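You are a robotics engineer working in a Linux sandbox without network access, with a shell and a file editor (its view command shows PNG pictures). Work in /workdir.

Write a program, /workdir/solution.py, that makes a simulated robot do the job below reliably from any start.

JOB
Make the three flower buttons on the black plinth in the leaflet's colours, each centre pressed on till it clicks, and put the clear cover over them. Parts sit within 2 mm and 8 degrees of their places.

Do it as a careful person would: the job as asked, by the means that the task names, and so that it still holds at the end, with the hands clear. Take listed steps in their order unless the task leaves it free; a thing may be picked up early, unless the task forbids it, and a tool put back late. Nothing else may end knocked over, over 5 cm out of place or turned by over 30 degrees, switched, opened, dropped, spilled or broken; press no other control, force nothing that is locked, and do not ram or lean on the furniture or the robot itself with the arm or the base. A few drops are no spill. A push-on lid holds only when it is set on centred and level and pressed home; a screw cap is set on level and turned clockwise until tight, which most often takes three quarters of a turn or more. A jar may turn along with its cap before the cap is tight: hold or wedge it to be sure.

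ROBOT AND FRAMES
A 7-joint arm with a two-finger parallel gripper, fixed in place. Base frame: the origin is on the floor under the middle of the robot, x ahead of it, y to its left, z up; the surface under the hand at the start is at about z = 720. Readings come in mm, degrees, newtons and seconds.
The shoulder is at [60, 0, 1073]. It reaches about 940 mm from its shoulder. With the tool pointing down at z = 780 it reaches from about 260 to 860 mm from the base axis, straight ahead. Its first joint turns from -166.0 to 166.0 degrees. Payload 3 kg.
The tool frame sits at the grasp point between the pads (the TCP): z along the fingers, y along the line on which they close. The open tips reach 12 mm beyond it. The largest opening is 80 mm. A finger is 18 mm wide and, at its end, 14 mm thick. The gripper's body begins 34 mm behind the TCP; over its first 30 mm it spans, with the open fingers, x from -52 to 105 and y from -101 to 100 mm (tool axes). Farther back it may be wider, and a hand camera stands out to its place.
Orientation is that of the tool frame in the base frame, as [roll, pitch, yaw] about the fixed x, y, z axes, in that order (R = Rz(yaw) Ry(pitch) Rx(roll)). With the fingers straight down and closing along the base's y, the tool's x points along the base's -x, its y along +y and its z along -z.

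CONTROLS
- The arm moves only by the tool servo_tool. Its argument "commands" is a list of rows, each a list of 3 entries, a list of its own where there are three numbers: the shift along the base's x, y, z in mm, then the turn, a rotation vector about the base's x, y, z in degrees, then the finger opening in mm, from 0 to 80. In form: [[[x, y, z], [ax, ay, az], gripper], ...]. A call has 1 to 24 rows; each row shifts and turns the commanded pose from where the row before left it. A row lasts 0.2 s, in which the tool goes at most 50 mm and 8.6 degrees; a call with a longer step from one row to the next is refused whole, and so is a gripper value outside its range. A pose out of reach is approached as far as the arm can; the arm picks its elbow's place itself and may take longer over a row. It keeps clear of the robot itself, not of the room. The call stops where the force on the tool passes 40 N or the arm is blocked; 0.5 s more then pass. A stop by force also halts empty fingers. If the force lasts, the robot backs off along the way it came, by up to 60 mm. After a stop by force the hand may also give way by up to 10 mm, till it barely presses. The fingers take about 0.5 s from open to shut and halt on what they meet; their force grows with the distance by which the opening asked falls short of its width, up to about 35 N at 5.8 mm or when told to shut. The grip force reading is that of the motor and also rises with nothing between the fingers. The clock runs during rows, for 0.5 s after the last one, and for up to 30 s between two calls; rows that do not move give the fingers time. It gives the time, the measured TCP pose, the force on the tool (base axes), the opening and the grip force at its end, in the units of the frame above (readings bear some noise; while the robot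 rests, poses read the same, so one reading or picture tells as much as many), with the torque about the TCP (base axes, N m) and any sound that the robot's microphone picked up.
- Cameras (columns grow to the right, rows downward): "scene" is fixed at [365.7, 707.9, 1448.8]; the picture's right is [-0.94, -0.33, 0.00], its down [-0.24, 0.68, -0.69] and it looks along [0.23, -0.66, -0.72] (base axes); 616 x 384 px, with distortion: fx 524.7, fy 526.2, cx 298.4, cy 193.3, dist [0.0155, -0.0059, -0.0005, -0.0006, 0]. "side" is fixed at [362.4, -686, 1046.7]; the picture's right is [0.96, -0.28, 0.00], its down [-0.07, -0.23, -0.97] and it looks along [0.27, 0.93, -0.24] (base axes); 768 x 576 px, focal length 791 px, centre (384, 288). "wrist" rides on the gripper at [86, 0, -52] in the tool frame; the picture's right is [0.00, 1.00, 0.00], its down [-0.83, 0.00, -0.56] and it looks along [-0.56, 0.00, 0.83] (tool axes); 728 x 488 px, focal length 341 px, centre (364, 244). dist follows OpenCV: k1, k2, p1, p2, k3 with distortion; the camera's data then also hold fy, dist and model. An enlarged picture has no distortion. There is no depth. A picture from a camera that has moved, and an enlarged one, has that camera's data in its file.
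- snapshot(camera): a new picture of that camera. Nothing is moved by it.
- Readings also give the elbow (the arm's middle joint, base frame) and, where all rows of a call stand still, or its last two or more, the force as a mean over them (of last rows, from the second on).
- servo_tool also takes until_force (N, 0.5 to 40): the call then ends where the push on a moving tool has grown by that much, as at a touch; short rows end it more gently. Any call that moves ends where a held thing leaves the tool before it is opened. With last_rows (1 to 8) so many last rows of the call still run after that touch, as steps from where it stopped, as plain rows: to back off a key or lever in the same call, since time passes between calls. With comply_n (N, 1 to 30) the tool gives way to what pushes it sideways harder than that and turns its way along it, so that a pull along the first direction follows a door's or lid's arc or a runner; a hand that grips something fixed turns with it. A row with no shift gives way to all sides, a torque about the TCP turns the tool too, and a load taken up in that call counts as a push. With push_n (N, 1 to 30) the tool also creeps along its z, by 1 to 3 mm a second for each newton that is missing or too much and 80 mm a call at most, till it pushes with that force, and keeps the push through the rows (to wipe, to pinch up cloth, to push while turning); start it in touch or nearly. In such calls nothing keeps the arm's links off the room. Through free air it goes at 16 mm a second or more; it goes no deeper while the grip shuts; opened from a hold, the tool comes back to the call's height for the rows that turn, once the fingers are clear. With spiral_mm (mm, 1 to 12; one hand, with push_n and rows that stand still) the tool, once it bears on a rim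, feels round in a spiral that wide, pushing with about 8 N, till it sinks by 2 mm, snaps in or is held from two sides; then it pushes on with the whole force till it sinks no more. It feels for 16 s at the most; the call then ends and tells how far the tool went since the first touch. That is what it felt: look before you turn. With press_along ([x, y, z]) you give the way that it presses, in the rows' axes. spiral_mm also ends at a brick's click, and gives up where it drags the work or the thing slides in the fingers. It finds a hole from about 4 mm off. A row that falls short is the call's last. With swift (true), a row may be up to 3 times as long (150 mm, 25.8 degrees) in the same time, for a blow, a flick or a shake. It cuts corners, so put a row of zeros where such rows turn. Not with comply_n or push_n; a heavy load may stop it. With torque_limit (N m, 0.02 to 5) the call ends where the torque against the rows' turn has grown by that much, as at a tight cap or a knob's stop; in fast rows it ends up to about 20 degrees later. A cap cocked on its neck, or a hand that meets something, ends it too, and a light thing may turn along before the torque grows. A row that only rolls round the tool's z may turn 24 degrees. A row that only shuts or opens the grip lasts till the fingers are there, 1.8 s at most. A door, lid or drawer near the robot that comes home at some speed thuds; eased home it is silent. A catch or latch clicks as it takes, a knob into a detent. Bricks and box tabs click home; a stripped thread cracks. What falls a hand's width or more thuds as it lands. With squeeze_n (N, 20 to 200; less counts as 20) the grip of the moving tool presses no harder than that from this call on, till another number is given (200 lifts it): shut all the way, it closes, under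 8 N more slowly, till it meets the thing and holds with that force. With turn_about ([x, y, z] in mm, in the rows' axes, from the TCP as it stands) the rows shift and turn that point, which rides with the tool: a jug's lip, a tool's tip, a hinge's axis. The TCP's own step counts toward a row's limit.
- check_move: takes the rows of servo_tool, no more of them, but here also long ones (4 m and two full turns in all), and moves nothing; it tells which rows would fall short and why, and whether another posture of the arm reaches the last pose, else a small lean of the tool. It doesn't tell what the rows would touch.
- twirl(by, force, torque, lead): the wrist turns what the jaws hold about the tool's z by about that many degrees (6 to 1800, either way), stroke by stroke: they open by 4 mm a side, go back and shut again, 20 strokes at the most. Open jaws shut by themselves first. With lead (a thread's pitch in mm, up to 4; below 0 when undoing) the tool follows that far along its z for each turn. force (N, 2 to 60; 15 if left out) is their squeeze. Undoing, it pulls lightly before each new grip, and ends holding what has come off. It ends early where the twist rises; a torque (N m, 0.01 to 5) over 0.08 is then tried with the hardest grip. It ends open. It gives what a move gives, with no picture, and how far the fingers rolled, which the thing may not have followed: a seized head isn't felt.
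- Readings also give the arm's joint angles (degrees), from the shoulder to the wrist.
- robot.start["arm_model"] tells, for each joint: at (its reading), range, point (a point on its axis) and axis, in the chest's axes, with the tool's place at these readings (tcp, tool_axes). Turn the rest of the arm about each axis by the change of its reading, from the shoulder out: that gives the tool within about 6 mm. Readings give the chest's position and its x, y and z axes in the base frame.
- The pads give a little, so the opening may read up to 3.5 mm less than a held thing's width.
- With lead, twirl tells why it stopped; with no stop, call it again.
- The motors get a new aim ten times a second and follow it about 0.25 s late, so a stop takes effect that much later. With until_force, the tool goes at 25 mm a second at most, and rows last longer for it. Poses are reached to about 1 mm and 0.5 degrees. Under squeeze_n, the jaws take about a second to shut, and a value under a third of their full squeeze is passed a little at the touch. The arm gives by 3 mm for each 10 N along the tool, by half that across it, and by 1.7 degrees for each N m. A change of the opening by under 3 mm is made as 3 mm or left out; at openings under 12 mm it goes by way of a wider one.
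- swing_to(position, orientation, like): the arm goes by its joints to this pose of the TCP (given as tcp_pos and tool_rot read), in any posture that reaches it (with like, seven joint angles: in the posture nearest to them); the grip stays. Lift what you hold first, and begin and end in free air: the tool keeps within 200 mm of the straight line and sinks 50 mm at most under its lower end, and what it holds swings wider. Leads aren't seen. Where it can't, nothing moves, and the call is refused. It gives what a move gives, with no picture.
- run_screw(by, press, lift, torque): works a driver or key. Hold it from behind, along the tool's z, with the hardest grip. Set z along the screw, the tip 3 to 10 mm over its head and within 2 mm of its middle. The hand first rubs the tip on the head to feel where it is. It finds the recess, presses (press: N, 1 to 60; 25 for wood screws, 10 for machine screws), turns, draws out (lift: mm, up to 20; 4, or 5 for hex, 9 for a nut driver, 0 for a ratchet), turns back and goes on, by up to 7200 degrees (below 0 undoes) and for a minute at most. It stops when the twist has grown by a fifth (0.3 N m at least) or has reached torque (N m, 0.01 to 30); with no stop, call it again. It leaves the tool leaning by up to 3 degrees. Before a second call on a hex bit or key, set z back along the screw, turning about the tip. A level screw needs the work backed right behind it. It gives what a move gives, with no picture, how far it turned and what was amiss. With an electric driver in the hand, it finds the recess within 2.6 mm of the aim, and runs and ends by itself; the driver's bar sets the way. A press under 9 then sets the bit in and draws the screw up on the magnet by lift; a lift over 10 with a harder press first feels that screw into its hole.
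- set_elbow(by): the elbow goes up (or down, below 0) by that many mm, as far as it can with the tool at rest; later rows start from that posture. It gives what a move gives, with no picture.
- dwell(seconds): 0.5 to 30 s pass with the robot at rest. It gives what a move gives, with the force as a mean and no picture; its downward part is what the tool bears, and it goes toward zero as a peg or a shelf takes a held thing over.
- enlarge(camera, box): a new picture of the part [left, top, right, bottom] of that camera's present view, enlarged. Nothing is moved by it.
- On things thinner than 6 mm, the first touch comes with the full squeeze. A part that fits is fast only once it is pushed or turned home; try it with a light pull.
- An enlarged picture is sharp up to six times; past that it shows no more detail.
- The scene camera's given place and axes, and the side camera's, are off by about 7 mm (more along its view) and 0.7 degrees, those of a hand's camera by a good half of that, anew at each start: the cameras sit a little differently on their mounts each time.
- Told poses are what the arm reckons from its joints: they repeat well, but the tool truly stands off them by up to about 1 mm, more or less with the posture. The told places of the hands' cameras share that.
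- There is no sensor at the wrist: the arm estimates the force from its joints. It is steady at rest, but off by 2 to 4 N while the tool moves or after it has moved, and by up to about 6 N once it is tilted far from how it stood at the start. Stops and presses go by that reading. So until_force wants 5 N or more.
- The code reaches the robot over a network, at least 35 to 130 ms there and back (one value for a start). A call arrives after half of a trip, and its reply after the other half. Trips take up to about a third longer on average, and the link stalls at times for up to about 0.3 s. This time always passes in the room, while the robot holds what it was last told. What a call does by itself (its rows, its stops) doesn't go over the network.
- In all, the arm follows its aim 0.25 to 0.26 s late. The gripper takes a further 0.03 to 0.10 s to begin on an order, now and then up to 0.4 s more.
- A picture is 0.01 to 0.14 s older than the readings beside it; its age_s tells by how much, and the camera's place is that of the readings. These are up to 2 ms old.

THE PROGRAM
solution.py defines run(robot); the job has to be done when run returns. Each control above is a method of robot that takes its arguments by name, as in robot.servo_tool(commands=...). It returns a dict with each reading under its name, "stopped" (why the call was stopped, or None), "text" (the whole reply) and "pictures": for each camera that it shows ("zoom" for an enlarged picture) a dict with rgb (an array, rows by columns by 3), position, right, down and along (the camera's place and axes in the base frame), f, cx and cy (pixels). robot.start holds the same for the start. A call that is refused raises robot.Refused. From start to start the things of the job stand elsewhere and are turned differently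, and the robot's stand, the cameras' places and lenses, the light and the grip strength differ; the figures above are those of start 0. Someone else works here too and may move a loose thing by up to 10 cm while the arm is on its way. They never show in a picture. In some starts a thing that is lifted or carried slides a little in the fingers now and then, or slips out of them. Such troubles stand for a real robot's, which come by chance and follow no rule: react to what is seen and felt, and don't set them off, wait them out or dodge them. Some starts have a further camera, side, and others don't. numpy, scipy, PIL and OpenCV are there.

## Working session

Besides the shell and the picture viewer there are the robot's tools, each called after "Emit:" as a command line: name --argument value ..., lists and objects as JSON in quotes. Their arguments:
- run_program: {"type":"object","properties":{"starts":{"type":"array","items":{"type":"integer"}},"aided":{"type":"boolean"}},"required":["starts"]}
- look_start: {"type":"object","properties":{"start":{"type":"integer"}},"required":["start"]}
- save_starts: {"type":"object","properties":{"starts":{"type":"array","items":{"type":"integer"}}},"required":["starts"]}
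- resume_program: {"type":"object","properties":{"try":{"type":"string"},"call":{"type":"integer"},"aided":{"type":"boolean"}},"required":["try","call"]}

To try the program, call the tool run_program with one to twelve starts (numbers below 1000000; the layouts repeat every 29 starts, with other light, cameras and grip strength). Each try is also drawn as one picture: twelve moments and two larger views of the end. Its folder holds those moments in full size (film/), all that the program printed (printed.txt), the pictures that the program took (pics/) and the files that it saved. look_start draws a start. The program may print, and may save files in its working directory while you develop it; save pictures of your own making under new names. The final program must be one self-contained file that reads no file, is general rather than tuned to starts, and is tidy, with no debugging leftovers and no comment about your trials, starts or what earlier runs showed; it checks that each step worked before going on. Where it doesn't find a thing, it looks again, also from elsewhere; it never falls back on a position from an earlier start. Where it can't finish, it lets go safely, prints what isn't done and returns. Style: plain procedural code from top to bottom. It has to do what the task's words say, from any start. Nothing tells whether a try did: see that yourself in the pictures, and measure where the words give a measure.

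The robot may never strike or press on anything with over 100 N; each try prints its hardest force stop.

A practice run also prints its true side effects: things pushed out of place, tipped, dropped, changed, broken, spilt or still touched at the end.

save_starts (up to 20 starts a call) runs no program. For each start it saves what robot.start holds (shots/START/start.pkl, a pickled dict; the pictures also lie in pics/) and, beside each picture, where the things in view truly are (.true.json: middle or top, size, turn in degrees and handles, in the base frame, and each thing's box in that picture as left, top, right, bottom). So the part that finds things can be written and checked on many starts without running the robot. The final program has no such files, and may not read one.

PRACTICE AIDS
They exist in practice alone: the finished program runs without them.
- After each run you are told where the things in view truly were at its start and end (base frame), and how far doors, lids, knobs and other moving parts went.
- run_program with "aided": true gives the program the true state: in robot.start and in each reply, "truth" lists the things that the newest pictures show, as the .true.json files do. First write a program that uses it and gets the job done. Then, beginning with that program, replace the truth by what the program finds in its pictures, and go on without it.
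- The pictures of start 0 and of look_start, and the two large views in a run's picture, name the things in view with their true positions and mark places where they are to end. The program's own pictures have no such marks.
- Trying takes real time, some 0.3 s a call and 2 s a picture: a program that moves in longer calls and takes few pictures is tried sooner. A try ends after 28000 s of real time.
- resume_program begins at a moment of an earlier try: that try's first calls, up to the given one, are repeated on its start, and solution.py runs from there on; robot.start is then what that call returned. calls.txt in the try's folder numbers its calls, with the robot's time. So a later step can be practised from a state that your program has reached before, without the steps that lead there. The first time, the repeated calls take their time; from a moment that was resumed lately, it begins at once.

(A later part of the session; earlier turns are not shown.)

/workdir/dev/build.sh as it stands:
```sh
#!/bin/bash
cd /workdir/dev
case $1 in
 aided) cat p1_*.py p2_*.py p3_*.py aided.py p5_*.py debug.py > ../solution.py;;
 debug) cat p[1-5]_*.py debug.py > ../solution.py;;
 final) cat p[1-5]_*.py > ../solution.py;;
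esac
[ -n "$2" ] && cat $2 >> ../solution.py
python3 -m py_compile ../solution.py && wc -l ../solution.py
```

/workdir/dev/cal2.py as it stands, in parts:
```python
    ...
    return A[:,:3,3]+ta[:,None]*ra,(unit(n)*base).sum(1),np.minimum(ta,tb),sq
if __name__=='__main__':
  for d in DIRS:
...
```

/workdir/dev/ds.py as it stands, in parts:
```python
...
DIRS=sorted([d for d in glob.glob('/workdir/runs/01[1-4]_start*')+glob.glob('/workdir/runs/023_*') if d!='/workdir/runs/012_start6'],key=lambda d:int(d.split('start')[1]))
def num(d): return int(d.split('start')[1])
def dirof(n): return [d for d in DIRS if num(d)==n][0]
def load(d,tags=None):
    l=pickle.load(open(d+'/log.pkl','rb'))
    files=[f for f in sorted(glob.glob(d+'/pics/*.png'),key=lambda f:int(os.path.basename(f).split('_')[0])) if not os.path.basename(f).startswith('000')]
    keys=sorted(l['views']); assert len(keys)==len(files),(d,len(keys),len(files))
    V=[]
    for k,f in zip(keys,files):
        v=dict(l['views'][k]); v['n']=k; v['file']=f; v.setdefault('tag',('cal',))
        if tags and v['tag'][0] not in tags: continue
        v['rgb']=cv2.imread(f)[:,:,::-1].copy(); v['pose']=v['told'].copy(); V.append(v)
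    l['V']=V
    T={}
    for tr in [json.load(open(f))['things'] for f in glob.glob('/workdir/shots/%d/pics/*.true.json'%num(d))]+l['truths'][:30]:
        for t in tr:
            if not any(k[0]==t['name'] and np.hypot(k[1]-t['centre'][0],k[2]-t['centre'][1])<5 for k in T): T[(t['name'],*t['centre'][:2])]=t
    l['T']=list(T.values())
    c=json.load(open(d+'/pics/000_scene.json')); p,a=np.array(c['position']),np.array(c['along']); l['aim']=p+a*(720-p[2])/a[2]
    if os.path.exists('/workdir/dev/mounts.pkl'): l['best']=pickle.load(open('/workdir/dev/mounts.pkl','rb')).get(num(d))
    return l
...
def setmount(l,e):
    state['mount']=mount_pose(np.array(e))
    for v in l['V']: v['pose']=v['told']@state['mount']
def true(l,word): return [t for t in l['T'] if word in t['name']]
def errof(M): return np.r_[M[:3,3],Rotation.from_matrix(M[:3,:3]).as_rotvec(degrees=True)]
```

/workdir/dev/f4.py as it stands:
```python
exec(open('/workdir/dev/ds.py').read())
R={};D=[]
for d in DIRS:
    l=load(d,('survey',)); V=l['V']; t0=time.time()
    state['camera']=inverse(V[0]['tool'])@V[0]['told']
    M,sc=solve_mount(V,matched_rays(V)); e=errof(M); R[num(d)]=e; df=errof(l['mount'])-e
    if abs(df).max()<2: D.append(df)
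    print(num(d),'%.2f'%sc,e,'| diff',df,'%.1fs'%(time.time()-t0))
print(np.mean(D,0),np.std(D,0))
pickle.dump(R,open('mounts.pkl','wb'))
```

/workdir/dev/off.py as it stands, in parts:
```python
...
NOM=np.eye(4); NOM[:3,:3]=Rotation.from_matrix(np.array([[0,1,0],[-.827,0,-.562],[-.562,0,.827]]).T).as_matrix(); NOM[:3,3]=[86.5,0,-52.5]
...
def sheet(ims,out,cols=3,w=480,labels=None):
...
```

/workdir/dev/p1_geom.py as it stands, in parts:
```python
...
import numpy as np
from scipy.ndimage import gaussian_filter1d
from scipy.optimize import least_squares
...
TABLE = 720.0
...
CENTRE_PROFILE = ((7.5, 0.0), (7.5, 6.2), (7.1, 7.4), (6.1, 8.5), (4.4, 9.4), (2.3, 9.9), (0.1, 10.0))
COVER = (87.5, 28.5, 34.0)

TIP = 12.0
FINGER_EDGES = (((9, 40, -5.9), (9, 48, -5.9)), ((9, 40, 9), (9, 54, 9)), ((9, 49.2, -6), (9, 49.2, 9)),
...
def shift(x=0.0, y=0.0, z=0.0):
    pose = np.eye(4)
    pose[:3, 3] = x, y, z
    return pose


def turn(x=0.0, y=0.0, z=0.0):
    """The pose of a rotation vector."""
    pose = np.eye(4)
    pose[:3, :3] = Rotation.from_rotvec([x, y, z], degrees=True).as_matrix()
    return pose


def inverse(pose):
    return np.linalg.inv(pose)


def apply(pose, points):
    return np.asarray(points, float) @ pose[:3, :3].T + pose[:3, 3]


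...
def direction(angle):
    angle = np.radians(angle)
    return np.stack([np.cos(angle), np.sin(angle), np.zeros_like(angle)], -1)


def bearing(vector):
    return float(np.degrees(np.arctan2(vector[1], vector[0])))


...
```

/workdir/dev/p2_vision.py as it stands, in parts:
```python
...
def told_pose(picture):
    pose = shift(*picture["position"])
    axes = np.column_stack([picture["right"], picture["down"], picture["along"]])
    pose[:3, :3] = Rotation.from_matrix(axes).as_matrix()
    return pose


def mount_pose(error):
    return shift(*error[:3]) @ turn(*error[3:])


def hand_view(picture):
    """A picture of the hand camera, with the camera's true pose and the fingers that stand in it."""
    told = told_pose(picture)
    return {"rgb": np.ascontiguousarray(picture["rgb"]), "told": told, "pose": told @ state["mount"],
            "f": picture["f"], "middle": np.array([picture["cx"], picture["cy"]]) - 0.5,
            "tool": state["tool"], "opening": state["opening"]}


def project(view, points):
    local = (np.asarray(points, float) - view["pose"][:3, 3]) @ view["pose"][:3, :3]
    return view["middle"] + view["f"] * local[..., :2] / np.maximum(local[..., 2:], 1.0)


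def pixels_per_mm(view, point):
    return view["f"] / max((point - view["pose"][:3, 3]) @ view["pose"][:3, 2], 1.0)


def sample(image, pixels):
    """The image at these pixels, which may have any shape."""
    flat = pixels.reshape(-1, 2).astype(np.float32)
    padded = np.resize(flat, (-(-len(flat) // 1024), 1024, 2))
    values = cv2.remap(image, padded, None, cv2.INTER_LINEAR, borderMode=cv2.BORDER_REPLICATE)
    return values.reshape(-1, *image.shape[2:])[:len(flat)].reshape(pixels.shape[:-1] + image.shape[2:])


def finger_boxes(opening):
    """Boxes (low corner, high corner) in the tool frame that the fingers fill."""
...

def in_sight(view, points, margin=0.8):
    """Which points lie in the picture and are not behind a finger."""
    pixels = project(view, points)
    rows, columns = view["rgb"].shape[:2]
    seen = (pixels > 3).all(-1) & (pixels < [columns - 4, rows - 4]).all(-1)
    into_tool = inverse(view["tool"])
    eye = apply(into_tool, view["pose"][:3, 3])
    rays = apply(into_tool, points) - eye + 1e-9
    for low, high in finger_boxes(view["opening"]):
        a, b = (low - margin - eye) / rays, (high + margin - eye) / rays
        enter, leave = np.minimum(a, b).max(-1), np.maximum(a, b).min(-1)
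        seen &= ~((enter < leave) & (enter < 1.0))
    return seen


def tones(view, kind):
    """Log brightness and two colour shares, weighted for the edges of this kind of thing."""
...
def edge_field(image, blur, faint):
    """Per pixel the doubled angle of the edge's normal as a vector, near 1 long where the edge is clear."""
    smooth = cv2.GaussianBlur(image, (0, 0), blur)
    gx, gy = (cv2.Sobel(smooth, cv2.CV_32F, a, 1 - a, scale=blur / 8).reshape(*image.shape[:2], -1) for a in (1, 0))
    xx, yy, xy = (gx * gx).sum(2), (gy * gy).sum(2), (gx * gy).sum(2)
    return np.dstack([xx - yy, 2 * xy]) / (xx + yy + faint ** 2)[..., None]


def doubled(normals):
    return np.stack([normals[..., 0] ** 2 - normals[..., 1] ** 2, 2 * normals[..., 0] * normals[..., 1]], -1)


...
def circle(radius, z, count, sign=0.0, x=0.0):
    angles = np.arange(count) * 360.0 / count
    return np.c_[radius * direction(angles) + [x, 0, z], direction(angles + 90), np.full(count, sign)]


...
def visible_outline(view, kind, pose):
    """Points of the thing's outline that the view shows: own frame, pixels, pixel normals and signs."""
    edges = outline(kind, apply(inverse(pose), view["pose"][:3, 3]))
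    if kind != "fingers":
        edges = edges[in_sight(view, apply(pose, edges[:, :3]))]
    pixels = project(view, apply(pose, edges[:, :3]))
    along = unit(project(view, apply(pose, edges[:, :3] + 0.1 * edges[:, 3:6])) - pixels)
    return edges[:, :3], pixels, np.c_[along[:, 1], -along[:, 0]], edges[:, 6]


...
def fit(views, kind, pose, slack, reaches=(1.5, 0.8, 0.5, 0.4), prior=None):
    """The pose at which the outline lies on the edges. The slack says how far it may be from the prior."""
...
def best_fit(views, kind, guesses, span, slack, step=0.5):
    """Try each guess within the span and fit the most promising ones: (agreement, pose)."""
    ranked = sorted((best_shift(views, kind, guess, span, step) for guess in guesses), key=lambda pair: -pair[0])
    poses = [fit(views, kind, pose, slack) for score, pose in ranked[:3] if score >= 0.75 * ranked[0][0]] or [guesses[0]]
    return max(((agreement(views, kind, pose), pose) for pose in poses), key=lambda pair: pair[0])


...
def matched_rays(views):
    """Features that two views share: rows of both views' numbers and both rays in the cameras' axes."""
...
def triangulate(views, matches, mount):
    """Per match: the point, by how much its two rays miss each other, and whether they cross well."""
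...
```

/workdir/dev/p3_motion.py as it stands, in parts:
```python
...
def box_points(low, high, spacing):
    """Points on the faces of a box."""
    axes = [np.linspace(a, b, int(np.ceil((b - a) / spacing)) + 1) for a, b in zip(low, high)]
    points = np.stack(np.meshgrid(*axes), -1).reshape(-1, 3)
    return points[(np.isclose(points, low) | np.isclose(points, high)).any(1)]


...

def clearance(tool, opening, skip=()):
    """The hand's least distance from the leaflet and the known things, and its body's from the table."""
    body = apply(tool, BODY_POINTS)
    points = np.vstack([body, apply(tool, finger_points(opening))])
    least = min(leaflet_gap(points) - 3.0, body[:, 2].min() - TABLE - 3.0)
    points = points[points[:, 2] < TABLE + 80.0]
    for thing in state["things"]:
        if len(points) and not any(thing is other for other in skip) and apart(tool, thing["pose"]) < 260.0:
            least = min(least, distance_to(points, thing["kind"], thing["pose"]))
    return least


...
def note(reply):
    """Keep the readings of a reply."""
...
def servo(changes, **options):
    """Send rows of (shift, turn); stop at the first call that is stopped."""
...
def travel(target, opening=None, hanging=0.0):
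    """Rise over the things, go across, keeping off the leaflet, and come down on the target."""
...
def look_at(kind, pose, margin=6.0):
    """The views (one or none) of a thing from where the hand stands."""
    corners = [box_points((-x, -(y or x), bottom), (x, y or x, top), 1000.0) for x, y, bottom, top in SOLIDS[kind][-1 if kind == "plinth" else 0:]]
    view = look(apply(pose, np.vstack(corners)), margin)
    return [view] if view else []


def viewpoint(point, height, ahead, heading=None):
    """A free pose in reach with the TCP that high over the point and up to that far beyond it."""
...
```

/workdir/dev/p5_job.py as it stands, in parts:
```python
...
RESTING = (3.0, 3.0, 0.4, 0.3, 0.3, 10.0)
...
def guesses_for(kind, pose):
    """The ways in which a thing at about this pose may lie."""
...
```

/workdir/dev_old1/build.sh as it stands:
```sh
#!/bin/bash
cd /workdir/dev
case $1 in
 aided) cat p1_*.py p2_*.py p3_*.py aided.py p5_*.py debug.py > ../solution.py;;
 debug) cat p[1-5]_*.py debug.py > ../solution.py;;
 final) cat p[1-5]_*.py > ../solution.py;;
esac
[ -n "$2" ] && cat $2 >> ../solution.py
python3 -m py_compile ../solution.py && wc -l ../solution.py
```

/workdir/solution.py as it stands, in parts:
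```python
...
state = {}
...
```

```bash
cd /workdir/dev; cat > x_noise.py <<'E'

def run(robot):
    wrist = robot.start["pictures"]["wrist"]
    state.clear()
    state.update(robot=robot, clicks=0, grip=80.0, mount=np.eye(4), stacks=[[], [], []], things=[])
    note(robot.start)
    state["camera"] = inverse(state["tool"]) @ told_pose(wrist)
    state["lens"] = {"f": wrist["f"], "middle": np.array([wrist["cx"], wrist["cy"]]), "size": wrist["rgb"].shape[1::-1]}
    state["mount"] = mount_pose(np.array([-2.81, 1.2, 0.6, 0.21, -0.32, 0.32]))
    P = shift(598, 338, 742.5)
    travel(viewpoint(P[:3, 3], 45.0, 0.0), 80.0)
    s, P = best_fit(look_at("large", P), "large", guesses_for("large", P), 5.0, RESTING)
    rng = np.random.default_rng(0); cmd = np.zeros(3); rows = []
    for i in range(20):
        d = rng.uniform(-3, 3, 3) - cmd * 0.5
        if i % 2: d[:2] = rng.uniform(-.5, .5, 2); seq = [np.r_[d[:2], 2.5, 0, 0, 0], np.r_[0, 0, -2.5, 0, 0, 0]]; d[2] = 0
        else: seq = [np.r_[d, 0, 0, 0]]
        cmd += d
        r = servo(seq); t1 = state["tool"].copy()
        v = look_at("large", P); Q = fit(v, "large", P, (3, 3, .01, .01, .01, 5))
        r2 = robot.dwell(seconds=0.5); note(r2)
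        rows.append(np.r_[cmd, t1[:3, 3], state["tool"][:3, 3], (v[0]["told"] @ inverse(state["camera"]))[:3, 3], Q[:2, 3]])
    R = np.array(rows)
    np.set_printoptions(precision=2, suppress=True, linewidth=200)
    print('cmd', R[:, :3].T[:2]); 
    for name, a in (('tcp-cmd', R[:, 3:6] - R[:, :3]), ('dwell-tcp', R[:, 6:9] - R[:, 3:6]), ('cam-cmd', R[:, 9:12] - R[:, :3]), ('cam-tcp', R[:, 9:12] - R[:, 3:6]), ('ring by cam', R[:, 12:14])):
        print(name, 'std', a.std(0), 'std of steps', np.diff(a, axis=0).std(0)); print((a - a.mean(0)).T[:2])
    print([k for k in robot.enlarge(camera="wrist", box=[0, 0, 728, 488])])
E
./build.sh final /workdir/dev/x_noise.py
```

```text
950 ../solution.py
```

Emit:
run_program --starts '[0]' --aided true

```text
start 0: the program ran to its end; ended at 44 s after 63 calls; force stops 0; side effects: none; picture: runs/024_start0/film.png
truly, at the start (base frame, mm): sample plinth middle [544.0, 162.0, 733.0], turned 0.0 degrees; button back middle [706.0, 70.0, 730.0], turned -160.0 degrees; large orange petal ring middle [598.0, 338.0, 742.0], turned -87.0 degrees; small white petal ring middle [678.0, 273.0, 742.0], turned -56.0 degrees; button back middle [639.0, 46.0, 730.0], turned 107.0 degrees; large pink petal ring middle [674.0, 342.0, 742.0], turned -70.0 degrees; small yellow petal ring middle [528.0, 265.0, 742.0], turned -39.0 degrees; button back middle [745.0, -133.0, 730.0], turned -66.0 degrees; large green petal ring middle [524.0, 334.0, 742.0], turned -53.0 degrees; small red petal ring middle [603.0, 269.0, 742.0], turned -22.0 degrees; clear cover middle [774.0, 109.0, 737.0], turned -86.0 degrees; button centre middle [782.0, -63.0, 725.0], turned -152.0 degrees; button centre middle [671.0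, -112.0, 725.0], turned -86.0 degrees; button centre middle [825.0, -109.0, 725.0], turned -112.0 degrees; parts rail middle [665.0, -45.0, 729.0], turned 0.0 degrees; green sieve middle [580.0, -207.0, 734.0], turned -81.0 degrees
truly, at the end (base frame, mm): sample plinth middle [544.0, 162.0, 733.0], turned 0.0 degrees; button back middle [706.0, 70.0, 730.0], turned -160.0 degrees; large orange petal ring middle [598.0, 338.0, 742.0], turned -87.0 degrees; small white petal ring middle [678.0, 273.0, 742.0], turned -56.0 degrees; button back middle [639.0, 46.0, 730.0], turned 107.0 degrees; large pink petal ring middle [674.0, 342.0, 742.0], turned -70.0 degrees; small yellow petal ring middle [528.0, 265.0, 742.0], turned -39.0 degrees; button back middle [745.0, -133.0, 730.0], turned -66.0 degrees; large green petal ring middle [524.0, 334.0, 742.0], turned -53.0 degrees; small red petal ring middle [603.0, 269.0, 742.0], turned -22.0 degrees; clear cover middle [774.0, 109.0, 737.0], turned -86.0 degrees; button centre middle [782.0, -63.0, 725.0], turned -152.0 degrees; button centre middle [671.0, -112.0, 725.0], turned -86.0 degrees; button centre middle [825.0, -109.0, 725.0], turned -112.0 degrees; peg board middle [600.0, 306.0, 733.0], turned -87.0 degrees; leaflet middle [925.0, 129.0, 853.0], turned -89.0 degrees
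cmd [[ 0.82  0.93  0.73  0.96  2.66  2.83  2.11  2.29 -1.04 -0.61  0.13 -0.15 -2.57 -2.73 -1.66 -2.07 -2.24 -2.12 -1.42 -0.97]
 [-1.38 -1.15  2.03  1.71  1.1   1.25 -0.07 -0.18  1.24  1.09 -0.52 -0.4   1.8   1.45  2.5   2.58  2.32  2.75  4.1   4.06]]
tcp-cmd std [0.21 0.3  0.32] std of steps [0.29 0.32 0.42]
[[ 0.03 -0.18  0.22 -0.01 -0.11 -0.38 -0.16 -0.15  0.29  0.16 -0.08  0.3  -0.38 -0.12 -0.09  0.02  0.19  0.16  0.36 -0.09]
 [-0.58 -0.21 -0.    0.22 -0.17 -0.22 -0.49 -0.38 -0.1   0.44 -0.04  0.03  0.34  0.69  0.03  0.05  0.21 -0.12  0.13  0.17]]
dwell-tcp std [0.1  0.12 0.19] std of steps [0.16 0.16 0.29]
[[-0.    0.3  -0.1  -0.   -0.1   0.1   0.1  -0.   -0.2  -0.1  -0.   -0.   -0.   -0.   -0.1   0.1   0.1  -0.   -0.1  -0.  ]
 [ 0.18  0.19 -0.21 -0.02  0.09 -0.02 -0.02 -0.02  0.19 -0.02  0.18 -0.02 -0.11 -0.02 -0.12 -0.02 -0.02 -0.02 -0.21 -0.02]]
cam-cmd std [0.22 0.3  0.27] std of steps [0.27 0.34 0.33]
[[-0.2   0.09  0.41  0.27 -0.01 -0.18 -0.17 -0.27  0.18  0.16 -0.1   0.17 -0.49 -0.25 -0.02  0.18  0.16  0.13  0.14 -0.21]
 [-0.83 -0.04  0.06  0.28 -0.24 -0.29 -0.41 -0.21  0.16  0.49 -0.07  0.09 -0.08  0.26 -0.2   0.22  0.38  0.06  0.11  0.25]]
cam-tcp std [0.15 0.19 0.15] std of steps [0.16 0.2  0.18]
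[[-0.22  0.27  0.19  0.28  0.1   0.2  -0.01 -0.12 -0.11  0.01 -0.02 -0.12 -0.1  -0.13  0.07  0.16 -0.04 -0.03 -0.22 -0.13]
 [-0.25  0.17  0.06  0.06 -0.07 -0.07  0.08  0.17  0.27  0.05 -0.03  0.06 -0.42 -0.42 -0.23  0.17  0.17  0.18 -0.02  0.08]]
ring by cam std [0.32 0.26] std of steps [0.54 0.42]
[[-0.17  1.03 -0.24  0.04 -0.03  0.06 -0.17 -0.12 -0.31  0.42 -0.21  0.48 -0.23 -0.35  0.12 -0.09 -0.18  0.   -0.15  0.1 ]
 [-0.17  0.84 -0.16 -0.03 -0.17 -0.15 -0.2  -0.02  0.37  0.11 -0.16  0.36 -0.27 -0.3   0.03 -0.17 -0.04  0.05 -0.06  0.18]]
['stopped', 'text', '1.00 times; it has an f, cx and cy of its own', 'truth', 'pictures']
```

```bash
cd /workdir/dev
python3 - <<'E'
s=open('p2_vision.py').read()
s=s.replace('''    if kind != "fingers":
        edges = edges[in_sight(view, apply(pose, edges[:, :3]))]
''','''    points = apply(pose, edges[:, :3])
    edges = edges[in_picture(view, points) if kind == "fingers" else in_sight(view, points)]
''')
s=s.replace('''def in_sight(view, points, margin=0.8):
    """Which points lie in the picture and are not behind a finger."""
    pixels = project(view, points)
    rows, columns = view["rgb"].shape[:2]
    seen = (pixels > 3).all(-1) & (pixels < [columns - 4, rows - 4]).all(-1)
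''','''def in_picture(view, points):
    pixels = project(view, points)
    return (pixels > 3).all(-1) & (pixels < np.subtract(view["rgb"].shape[1::-1], 4)).all(-1)


def in_sight(view, points, margin=0.8):
    """Which points lie in the picture and are not behind a finger."""
    seen = in_picture(view, points)
''')
s=s.replace('"tool": state["tool"], "opening"','"tool": told @ inverse(state["camera"]), "opening"')
open('p2_vision.py','w').write(s)
s=open('f4.py').read()
s=s.replace("state['camera']=inverse(V[0]['tool'])@V[0]['told']","state['camera']=l['camera']")
open('f4.py','w').write(s)
s=open('ds.py').read()
s=s.replace("    l['V']=V\n","""    l['V']=V
    l['camera']=NOM@mount_pose(np.mean([errof(inverse(NOM)@inverse(v['tool'])@v['told']) for v in l['views'].values()],0)); state['camera']=l['camera']
    for v in V: v['tool']=v['told']@inverse(l['camera'])
""")
open('ds.py','w').write(s)
E
python3 f4.py | cut -c1-110 | tail -12
cat > o1.py <<'E'
exec(open('/workdir/dev/ds.py').read())
def homography(view,z,origin,res=1.0):
    K=np.array([[view['f'],0,view['middle'][0]],[0,view['f'],view['middle'][1]],[0,0,1]])
    W=inverse(view['pose'])[:3]@np.array([[res,0,origin[0]],[0,res,origin[1]],[0,0,z],[0,0,1]])
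    return K@W
def clear_mask(view):
    m=np.ones(view['rgb'].shape[:2],np.uint8); m[:2]=m[-2:]=0; m[:,:2]=m[:,-2:]=0
    for low,high in finger_boxes(view['opening']):
        c=np.stack(np.meshgrid(*zip(low-1.5,high+1.5)),-1).reshape(-1,3)
        cv2.fillConvexPoly(m,cv2.convexHull(project(view,apply(view['tool'],c)).astype(np.int32)),0)
    return m
def maps(views,z,origin,N=900):
    F=0;C=0;Wt=1e-6
    X,Y=np.meshgrid(np.arange(N)+origin[0],np.arange(N)+origin[1])
    for v in views:
        H=homography(v,z,origin); wp=lambda im,fl=cv2.INTER_LINEAR:cv2.warpPerspective(im,H,(N,N),flags=fl|cv2.WARP_INVERSE_MAP)
        e=v['pose'][:3,3]; a=v['pose'][:3,2]; depth=(X-e[0])*a[0]+(Y-e[1])*a[1]+(z-e[2])*a[2]
        w=(wp(clear_mask(v),cv2.INTER_NEAREST)*(depth>50)*np.minimum(v['f']**2*(e[2]-z)/np.maximum(depth,50)**3,3)).astype(np.float32)
        F=F+edge_field(wp(tones(v,'back')),1.0,0.012)*w[...,None]; C=C+wp(v['rgb'])*w[...,None]; Wt=Wt+w
    return F/Wt[...,None],C/Wt[...,None],Wt
if __name__=='__main__':
    ims=[]
    for n in map(int,sys.argv[2:]):
        l=load(dirof(n),(sys.argv[1],)); setmount(l,l['best']); o=l['aim'][:2]-450; t0=time.time()
        F,C,Wt=maps(l['V'],754,o); F2,C2,_=maps(l['V'],729,o); print(time.time()-t0)
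        ims+=[C2.astype(np.uint8),np.dstack([np.clip(np.linalg.norm(F,axis=2)*400,0,255).astype(np.uint8)]*3)]
    sheet([i[::-1,::-1].transpose(1,0,2).copy() for i in ims],'m.png',2,900)
E
python3 o1.py survey 2 27
```

```text
19 0.91 [ -4.05  -4.13 -13.5    0.07   0.07   0.28] | diff [ 5.63  3.92  5.41  1.43 -2.12  1.1 ] 4.6s
20 0.90 [-1.3  -2.24  6.75  0.09 -0.15 -0.15] | diff [ 0.31  0.11  0.33 -0.11  0.05  0.05] 4.3s
21 0.88 [ 0.    5.06  3.65  0.02 -0.01 -0.24] | diff [ 0.46 -0.12 -0.02 -0.01 -0.02  0.12] 4.7s
22 0.90 [ 1.21 -1.46  5.57  0.23 -0.08 -0.12] | diff [-0.28  0.54  0.48 -0.   -0.   -0.04] 4.5s
23 0.88 [ 5.49 -4.26  1.94  0.19 -0.1  -0.6 ] | diff [-0.2  -0.43  0.35 -0.22  0.01 -0.07] 4.7s
24 0.91 [ -2.37   2.12 -14.86  -0.57   0.3   -0.08] | diff [-0.68  4.07 13.44  2.56  0.77  1.05] 5.0s
25 0.91 [-0.58 -1.16 -0.35  0.01 -0.27  0.03] | diff [ 1.02 -0.03  0.52 -0.01 -0.18  0.12] 4.6s
26 0.88 [-2.02 -4.07 -4.17  0.02  0.25 -0.26] | diff [-0.17 -0.67  0.07 -0.08  0.06 -0.03] 4.7s
27 0.91 [ 2.17 -4.52 14.13  0.23 -0.05  0.1 ] | diff [-0.41  1.01 -8.79  0.33  1.05  1.68] 4.4s
28 0.89 [-1.82  1.73  3.86  0.25  0.31  0.32] | diff [-0.1  -0.44 -0.09  0.01 -0.04 -0.02] 4.7s
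325 0.88 [ 2.37  1.92 10.64 -0.12  0.67  0.57] | diff [ 0.43  0.03 -0.19 -0.02 -0.15  0.05] 4.9s
[ 0.07 -0.01  0.17 -0.04 -0.02  0.01] [0.58 0.45 0.27 0.12 0.12 0.09]
1.020301103591919
0.9560132026672363
```

View /workdir/dev/m.png

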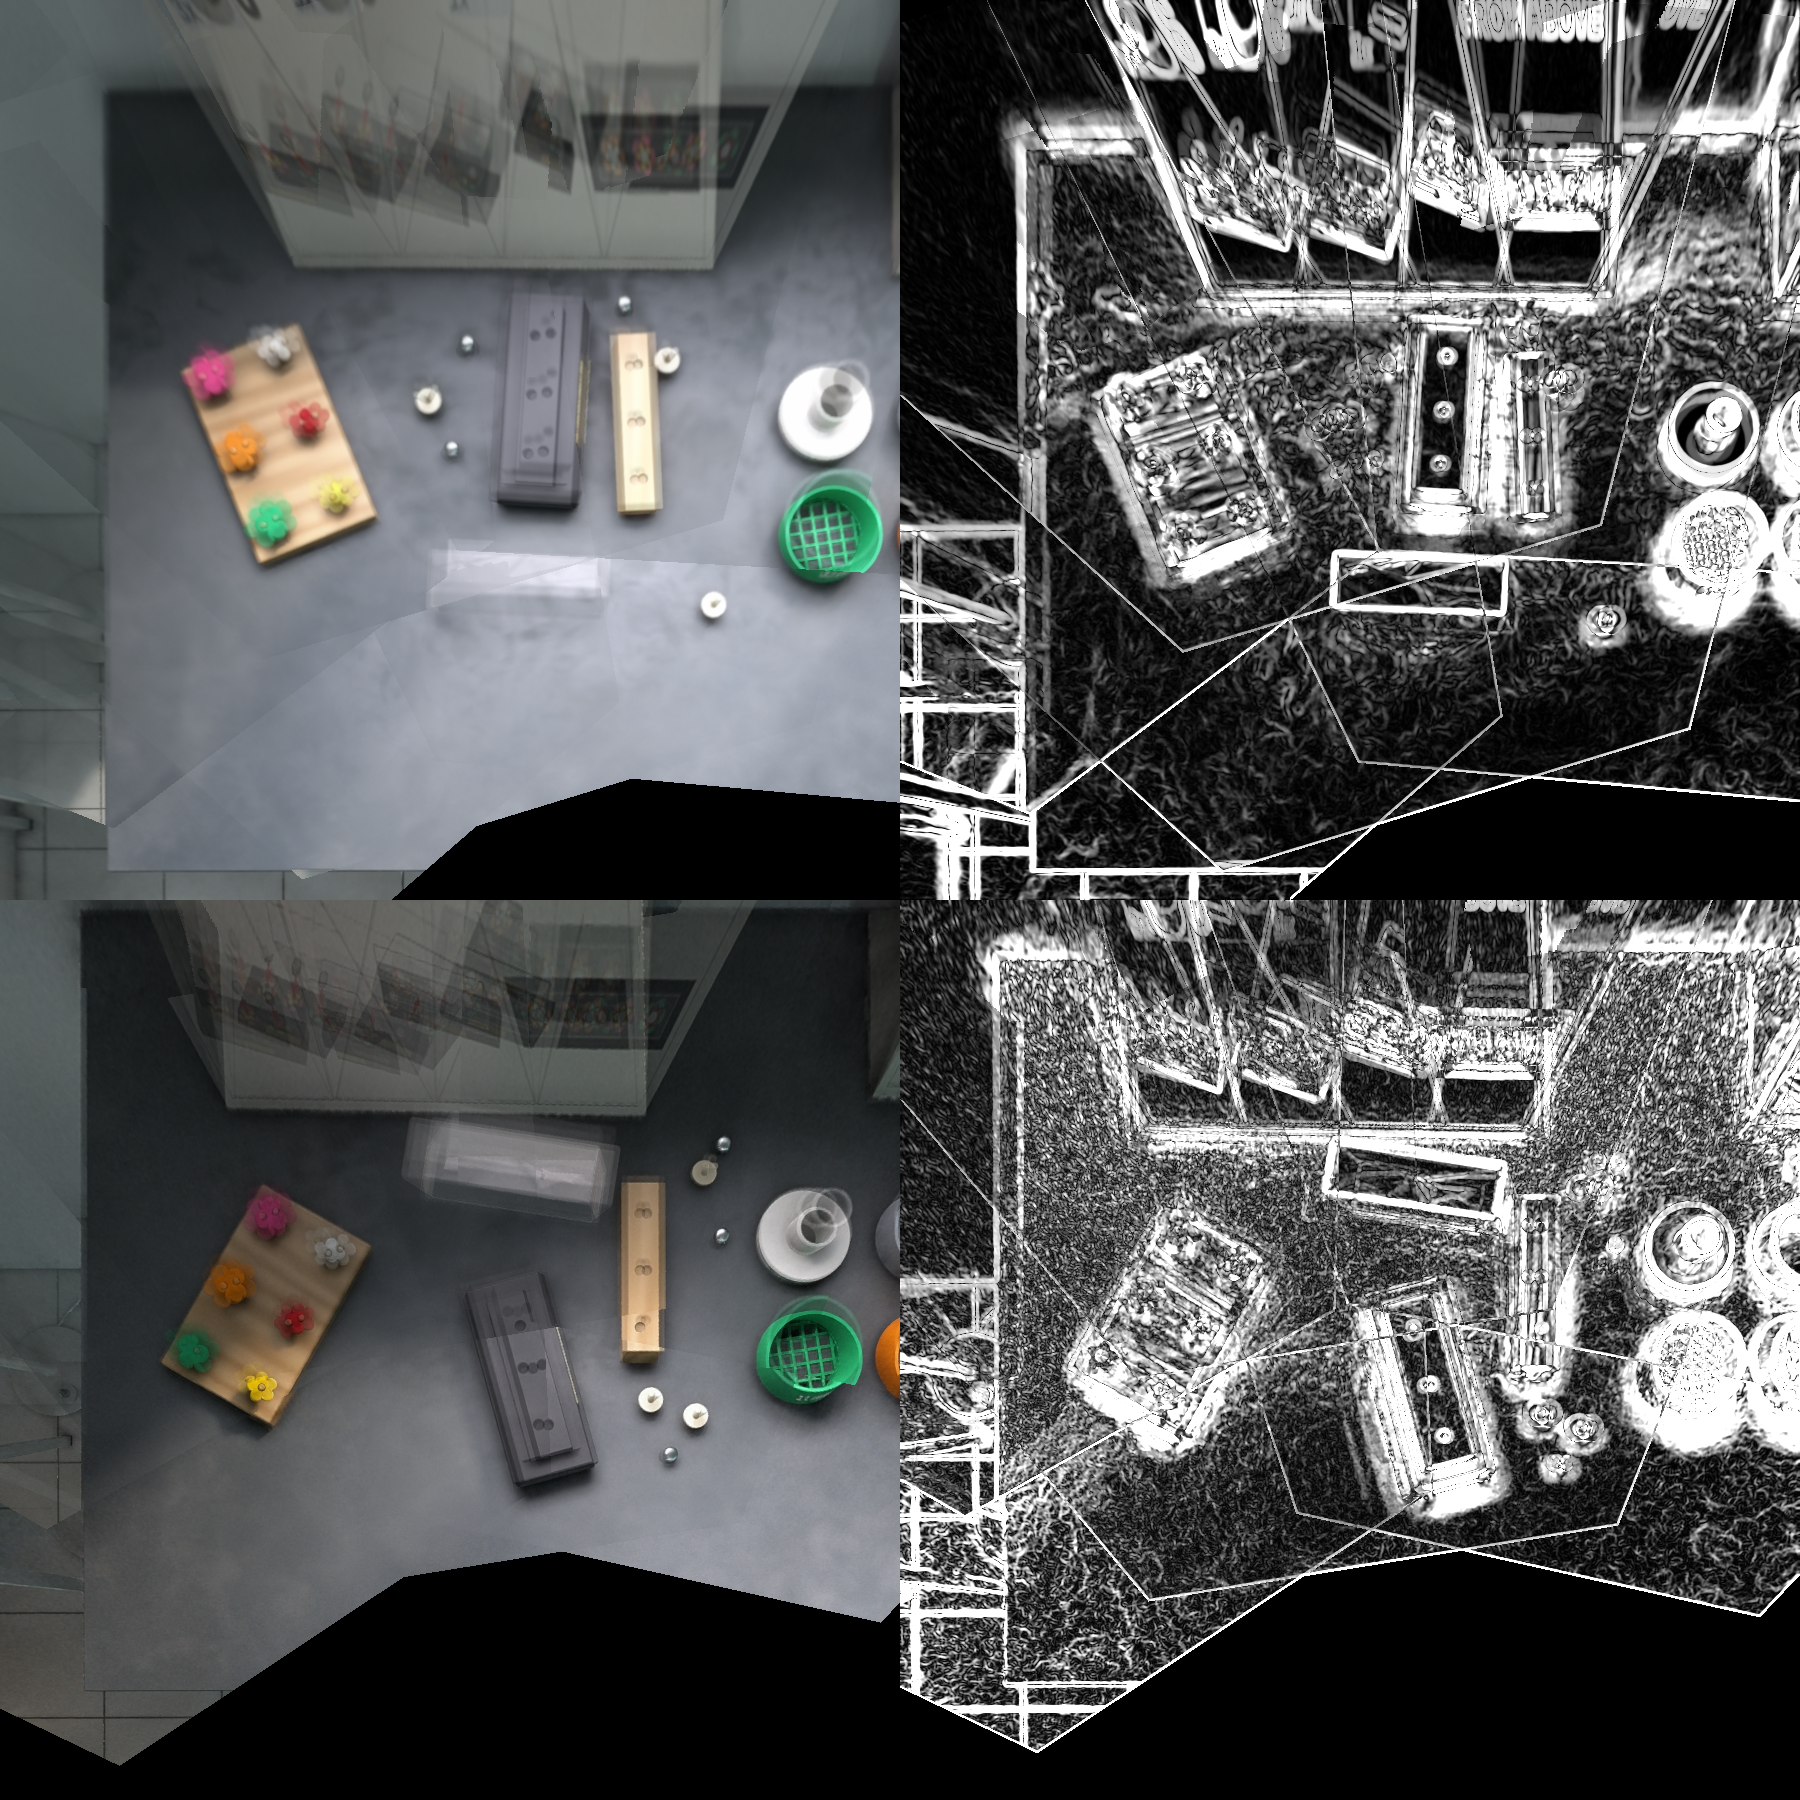

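```bash
cd /workdir/dev; cat > st1.py <<'E'
exec(open('/workdir/dev/ds.py').read())
for d in DIRS:
    l=load(d,('none',)); Ls=true(l,'leaflet'); a=l['aim']; b=bearing(a)
    Ls=sorted([t for t in Ls if t['name']=='leaflet'],key=lambda t:np.hypot(*(np.array(t['centre'][:2])-a[:2])))
    if not Ls: print(num(d),'no leaflet'); continue
    F=shift(*Ls[0]['centre'][:2])@turn(z=Ls[0]['yaw']+90)@shift(-100)
    s='%3d aim r%.0f b%.0f yaw%.0f L2 %s |'%(num(d),np.hypot(*a[:2]),b,Ls[0]['yaw']+90,[(apply(inverse(F),t['centre'])[:2].round().tolist(),t['yaw']+90,t['size']) for t in Ls[1:]])
    for t in l['T']:
        if any(w in t['name'] for w in ('back','centre','petal','cover','plinth')):
            p=apply(inverse(F),t['centre']); r=np.hypot(*t['centre'][:2])
            if r>835 or p[0]>-45: s+=' %s(r%.0f d%.0f y%.0f)'%(t['name'].split()[1 if 'petal' in t['name'] else -1],r,p[0],p[1])
    print(s)
E
python3 st1.py
```

```text
  0 aim r597 b4 yaw1 L2 [] | centre(r832 d-4 y-236)
  1 aim r660 b15 yaw3 L2 [] | back(r805 d-45 y-168)
2 no leaflet
3 no leaflet
  4 aim r707 b8 yaw3 L2 [] | back(r840 d-67 y-187) pink(r840 d-61 y212)
  5 aim r681 b18 yaw2 L2 [] |
  6 aim r685 b76 yaw88 L2 [] | back(r877 d-58 y-152)
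7 no leaflet
8 no leaflet
  9 aim r663 b18 yaw0 L2 [] | centre(r806 d-35 y-126)
 10 aim r657 b17 yaw-1 L2 [] | back(r807 d-36 y-115) centre(r829 d-24 y-262)
 11 aim r534 b-3 yaw-2 L2 [] |
 12 aim r749 b11 yaw2 L2 [] |
13 no leaflet
14 no leaflet
 15 aim r719 b2 yaw1 L2 [] | back(r840 d-46 y-4) white(r837 d-65 y155) pink(r846 d-73 y224) back(r862 d-32 y-125)
16 no leaflet
17 no leaflet
18 no leaflet
 19 aim r640 b26 yaw-1 L2 [] | centre(r807 d-5 y-245)
 20 aim r616 b10 yaw0 L2 [] | centre(r809 d-36 y-129)
 21 aim r609 b15 yaw0 L2 [] | back(r779 d-39 y-144) pink(r863 d-65 y311)
 22 aim r693 b14 yaw1 L2 [] | white(r838 d-83 y112) pink(r873 d-68 y180) centre(r856 d-40 y-233)
 23 aim r625 b9 yaw1 L2 [] |
24 no leaflet
 25 aim r723 b16 yaw0 L2 [] | white(r856 d-61 y243) pink(r853 d-95 y304) centre(r821 d-40 y-292)
26 no leaflet
 27 aim r597 b9 yaw-1 L2 [] | centre(r815 d-26 y-289)
 28 aim r621 b21 yaw-2 L2 [] |
325 aim r687 b74 yaw88 L2 [] | back(r877 d-58 y-152)
```

```bash
cd /workdir/dev; cat > p4_find.py <<'E'
# ---------------------------------------------------------------- maps of the table, one pixel to the mm

MAP = 900


def finger_mask(view):
    """1 where the picture shows the room, 0 on the fingers and at its border."""
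    mask = np.pad(np.ones(np.subtract(view["rgb"].shape[:2], 6), np.float32), 3)
    for low, high in finger_boxes(view["opening"]):
        corners = project(view, apply(view["tool"], box_points(low - 2.0, high + 2.0, 100.0)))
        cv2.fillConvexPoly(mask, cv2.convexHull(corners.astype(np.int32)), 0.0)
    return mask


def top_view(views, z, kind=None):
    """The views laid on a level plane and averaged: their colours or, for a kind of thing, their edges."""
    points = np.stack(np.meshgrid(np.arange(MAP), np.arange(MAP), [z]), -1)[:, :, 0] + np.r_[state["corner"], 0]
    total, weights = 0.0, 1e-3
    for view in views:
        pixels = project(view, points).astype(np.float32)
        source = tones(view, kind) if kind else view["rgb"].astype(np.float32)
        flat, mask = (cv2.remap(image, pixels, None, cv2.INTER_LINEAR, borderMode=cv2.BORDER_REPLICATE)
                      for image in (source, finger_mask(view)))
        depth = np.maximum((points - view["pose"][:3, 3]) @ view["pose"][:3, 2], 50.0)
        weight = (mask * view["f"] ** 2 * (view["pose"][2, 3] - z) / depth ** 3).astype(np.float32)[..., None]
        total = total + weight * (edge_field(flat, 1.0, 0.012) if kind else flat)
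        weights = weights + weight
    return total / weights


def on_map(image, points):
    return sample(image, np.asarray(points)[..., :2] - state["corner"])


def outline_scores(field, edges, yaws):
    """For each place on the map: how well the outline agrees with the edges there at its best yaw, and that yaw."""
    spectrum = fft.rfft2(field, axes=(0, 1))
    scores, best = np.full((MAP, MAP), -1.0), np.zeros((MAP, MAP))
    for yaw in yaws:
        columns, rows = np.round(apply(turn(z=yaw), edges[:, :3])[:, :2]).astype(int).T
        template = np.zeros_like(field)
        np.add.at(template, (rows, columns), -doubled(apply(turn(z=yaw), edges[:, 3:6])) / len(edges))
        score = fft.irfft2((spectrum * fft.rfft2(template, axes=(0, 1)).conj()).sum(2), (MAP, MAP))
        best[score > scores] = yaw
        scores = np.maximum(scores, score)
    return scores, best


def peaks(scores, yaws, z, spacing, count):
    """The poses at the best local maxima that lie before the leaflet and within the arm's reach."""
    rows, columns = np.nonzero(scores == cv2.dilate(scores, np.ones((2 * spacing + 1,) * 2, np.uint8)))
    places = np.c_[np.c_[columns, rows] + state["corner"], np.full(len(rows), z)]
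    allowed = (leaflet_gaps(places) > 0.0) & (abs(np.hypot(*places[:, :2].T) - 620.0) < 330.0)
    order = [index for index in np.argsort(-scores[rows, columns]) if allowed[index]][:count]
    return [shift(*places[index]) @ turn(z=yaws[rows[index], columns[index]]) for index in order]


def colours_at(views, points):
    """The colours in which the views show these points, as rows; the sharpest views come first."""
    ranked = sorted(views, key=lambda view: -pixels_per_mm(view, np.mean(points, 0)))
    return [sample(view["rgb"], project(view, points)).astype(float) for view in ranked if in_sight(view, points).all()]
E
python3 - <<'E'
s=open('/workdir/dev/p1_geom.py').read()
s=s.replace('from scipy.ndimage','from scipy import fft\nfrom scipy.ndimage')
open('/workdir/dev/p1_geom.py','w').write(s)
E
cat > d1.py <<'E'
exec(open('/workdir/dev/ds.py').read())
# cache maps for all layouts
def leaflet_gaps(p): return np.ones(len(p))
os.makedirs('maps',exist_ok=True)
for d in DIRS:
    l=load(d,('survey',)); setmount(l,l['best']); V=l['V']; state['corner']=np.round(l['aim'][:2])-450; t0=time.time()
    M={'c727':top_view(V,727.0),'e725':top_view(V,725.0,'back'),'e729':top_view(V,729.0,'back'),'e742':top_view(V,742.5,'large'),'e747':top_view(V,747.0,'back'),'e754':top_view(V,754.0,'back'),'c720':top_view(V,720.0)}
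    np.savez('maps/%d.npz'%num(d),**{k:v.astype(np.float16) for k,v in M.items()}); print(num(d),'%.1f'%(time.time()-t0),end='; ')
E
python3 d1.py; df -h /workdir | tail -1
```

```text
0 3.9; 1 3.6; 2 3.4; 3 3.4; 4 3.4; 5 3.5; 6 3.5; 7 3.4; 8 3.4; 9 3.2; 10 3.2; 11 3.2; 12 3.3; 13 3.3; 14 3.5; 15 3.3; 16 3.2; 17 3.3; 18 3.4; 19 3.3; 20 3.3; 21 3.5; 22 3.5; 23 3.3; 24 3.3; 25 3.6; 26 3.4; 27 3.4; 28 3.5; 325 4.0; /dev/vda        252G  3.4G   78G   5% /
```

```bash
cd /workdir/dev; cat >> p4_find.py <<'E'


# ---------------------------------------------------------------- finding the things

def find_leaflet(views, matches):
    """The leaning sheets' plane (origin at their foot, x sideways, z out of the paper) and where along it they stand."""
    points, misses, sound = triangulate(views, matches, state["mount"])
    points = points[sound & (abs(misses) < 2.0) & (points[:, 2] > TABLE + 25.0) & (points[:, 2] < TABLE + 280.0)]
    if len(points) < 30:
        return None
    options = []
    for yaw in bearing(state["middle"]) - 90.0 + np.arange(-45.0, 45.0, 0.25):
        plane = shift(z=TABLE) @ turn(z=yaw) @ turn(x=90.0 - LEAFLET_LEAN)
        depths = np.sort(points @ plane[:3, 2])
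        ends = np.searchsorted(depths, depths + 4.0)
        first = np.argmax(ends - np.arange(len(depths)))
        back = (np.median(depths[first:ends[first]]) - plane[2, 3] * plane[2, 2]) / np.cos(np.radians(LEAFLET_LEAN))
        options.append((ends[first] - first, shift(*-back * direction(yaw + 90.0)) @ plane))
    count, plane = max(options, key=lambda option: option[0])
    local = apply(inverse(plane), points)
    printed = local[abs(local[:, 2]) < 3.0, 0]
    sideways = np.arange(-1000.0, 1001.0)
    margin = np.stack(np.meshgrid(sideways, np.arange(10.0, 26.0, 3.0), [0.0]), -1).reshape(-1, 3)
    tone = np.median(on_map(state["colours"], apply(plane, margin)).sum(1).reshape(-1, len(sideways)), 0)
    bare = (tone > 1.0) & (tone < 0.72 * np.median(np.interp(printed, sideways, tone)))
    bare &= abs(sideways[:, None] - printed).min(1) > 10.0
    return {"pose": plane, "sideways": sideways, "bare": distance_transform_edt(bare)} if count >= 30 else None
E
python3 - <<'E'
s=open('/workdir/dev/p1_geom.py').read()
s=s.replace('import gaussian_filter1d','import distance_transform_edt, gaussian_filter1d').replace('COVER = (87.5, 28.5, 34.0)\n','COVER = (87.5, 28.5, 34.0)\nLEAFLET_LEAN = 30.0\n')
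open('/workdir/dev/p1_geom.py','w').write(s)
s=open('/workdir/dev/p3_motion.py').read()
a=s.index('def leaflet_gap'); b=s.index('def clearance')
s=s[:a]+'''def leaflet_gaps(points):
    """Each point's distance from the leaflets, below 0 behind them."""
    leaflet = state["leaflet"]
    if leaflet is None:
        return np.full(len(points), 1000.0)
    local = apply(inverse(leaflet["pose"]), points)
    beside = np.interp(local[:, 0], leaflet["sideways"], leaflet["bare"])
    return np.where(beside > 3.0, np.hypot(np.maximum(local[:, 2], 0.0), beside - 3.0), local[:, 2])


'''+s[b:]
open('/workdir/dev/p3_motion.py','w').write(s)
E
cat >> ds.py <<'E'
def prep(d):
    l=load(d,('survey',)); setmount(l,l['best']); state['corner']=np.round(l['aim'][:2])-450; state['middle']=l['aim']
    l['M']={k:v.astype(np.float32) for k,v in np.load('/workdir/dev/maps/%d.npz'%num(d)).items()}; state['colours']=l['M']['c727']; state['stacks']=[[],[],[]]
    f='/workdir/dev/maps/lf%d.pkl'%num(d); state['leaflet']=pickle.load(open(f,'rb')) if os.path.exists(f) else None
    return l
E
cat > d2.py <<'E'
exec(open('/workdir/dev/ds.py').read())
ims=[];labs=[]
for d in DIRS:
    l=prep(d); V=l['V']; L=find_leaflet(V,matched_rays(V)); state['leaflet']=L; pickle.dump(L,open('maps/lf%d.pkl'%num(d),'wb'))
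    if L is None: print(num(d),None); continue
    P=L['pose']; ch=np.nonzero(np.diff(L['bare']>0))[0]; s='%3d foot %.0f yaw %.1f edges %s'%(num(d),np.hypot(*P[:2,3]),bearing(P[:3,0])+90,L['sideways'][ch].astype(int).tolist())
    tl=[t for t in true(l,'leaflet') if t['name']=='leaflet']
    if tl: q=apply(inverse(P),tl[0]['centre']); s+=' true x %.0f z %.1f yaw %.0f'%(q[0],q[2],tl[0]['yaw']+90)
    for t in l['T']:
        if any(w in t['name'] for w in ('back','centre','petal')):
            r=np.hypot(*t['centre'][:2]); g=leaflet_gaps(np.array([t['centre']],float))[0]
            if r>845 or g<35: s+=' %s(r%.0f g%.0f)'%(t['name'].split()[1 if 'petal' in t['name'] else -1],r,g)
    print(s)
    im=np.clip(state['colours']*1.3,0,255).astype(np.uint8)
    for x,bare in zip(L['sideways'][::4],L['bare'][::4]): cv2.circle(im,tuple((apply(P,[x,0,0])[:2]-state['corner']).astype(int).tolist()),2,(0,255,0) if bare else (255,0,0),-1)
    im=im[::-1,::-1].transpose(1,0,2).copy()
    if num(d)%29==6: im=np.rot90(im,-1).copy()
    ims.append(im[100:700]); labs.append(num(d))
sheet(ims,'m.png',5,380,labs)
E
python3 d2.py
```

```text
  0 foot 828 yaw 1.8 edges [-314, 110, 143, 186, 195, 287, 305] true x -100 z -20.4 yaw 1 centre(r832 g11)
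  1 foot 845 yaw 2.5 edges [-478, -306, 121, 206, 233, 241, 281, 283, 286, 312] true x -90 z -20.2 yaw 3
  2 foot 895 yaw -0.6 edges [-576, -384, 38, 46] white(r891 g92) pink(r896 g134) centre(r864 g30) centre(r848 g66)
  3 foot 870 yaw -2.8 edges [-556, -356, 78, 248, 268] pink(r855 g95)
  4 foot 880 yaw 3.4 edges [-178, 245, 252, 982] true x 32 z -20.3 yaw 3
  5 foot 873 yaw 1.1 edges [-446, -298, 123] true x -88 z -19.9 yaw 2
  6 foot 846 yaw 88.4 edges [24] true x 235 z -20.3 yaw 88 back(r877 g56)
  7 foot 841 yaw 0.1 edges [-614, -421, 3, 13, 169, 175] back(r820 g28) pink(r867 g101)
  8 foot 939 yaw -0.1 edges [-517, -323, 99, 101, 162, 167, 270, 280, 309, 465, 485] pink(r867 g143) centre(r852 g78) centre(r919 g21)
  9 foot 839 yaw -0.3 edges [-521, -324, 97, 103] true x -115 z -21.2 yaw 0 centre(r806 g31)
 10 foot 842 yaw -1.5 edges [-539, -349, 74, 109, 110, 115, 119, 121, 134, 149, 154, 158, 188, 286, 306] true x -138 z -20.2 yaw -1 centre(r829 g22)
 11 foot 833 yaw -1.8 edges [-259, 167, 169] true x -50 z -20.1 yaw -2
 12 foot 842 yaw 1.6 edges [-489, -313, 109, 127, 287, 301, 302, 305] true x -102 z -20.5 yaw 2
 13 foot 930 yaw -2.8 edges [-313] back(r900 g33) white(r860 g120) pink(r882 g138) centre(r853 g69)
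 14 foot 891 yaw 0.2 edges [-564, -369, 52, 236, 256, 287, 314]
 15 foot 887 yaw 0.5 edges [-402, -225, 209, 390] true x -16 z -19.7 yaw 1 pink(r846 g77) back(r862 g32)
 16 foot 898 yaw 1.4 edges [-269, 392, 394] back(r855 g73) centre(r848 g50)
 17 foot 836 yaw -1.1 edges [-411, 13, 18, 211, 212, 215, 232, 252, 462]
 18 foot 947 yaw -0.1 edges [-413, -209, 213, 381] back(r915 g44) back(r915 g37)
 19 foot 813 yaw -0.5 edges [-701, -700, -696, -478, -59, -53] true x -271 z -20.5 yaw -1 centre(r807 g8)
 20 foot 842 yaw -0.2 edges [-282, 142, 149, 315, 322] true x -70 z -20.7 yaw 0 centre(r809 g33)
 21 foot 818 yaw 0.1 edges [-325, 100, 107] true x -112 z -19.4 yaw 0 pink(r863 g118)
 22 foot 887 yaw 0.7 edges [-332, -289, -285] true x -124 z -20.8 yaw 1 pink(r873 g70) centre(r856 g35)
 23 foot 841 yaw 1.0 edges [-450, -219, 202, 349] true x -9 z -20.0 yaw 1
 24 foot 892 yaw -1.0 edges [-626, -476, -52, -44] pink(r862 g163)
 25 foot 841 yaw 0.0 edges [-510, -321, 102, 332, 353] true x -109 z -20.1 yaw 0 white(r856 g70) pink(r853 g130)
 26 foot 941 yaw 0.2 edges [-326, 106, 113] pink(r846 g159) back(r918 g25) centre(r853 g79)
 27 foot 824 yaw -0.9 edges [-477, -335, 87] true x -122 z -20.1 yaw -1
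 28 foot 834 yaw -2.0 edges [-538, -404, 18] true x -194 z -19.1 yaw -2
325 foot 846 yaw 88.3 edges [25] true x 235 z -20.1 yaw 88 back(r877 g56)
```

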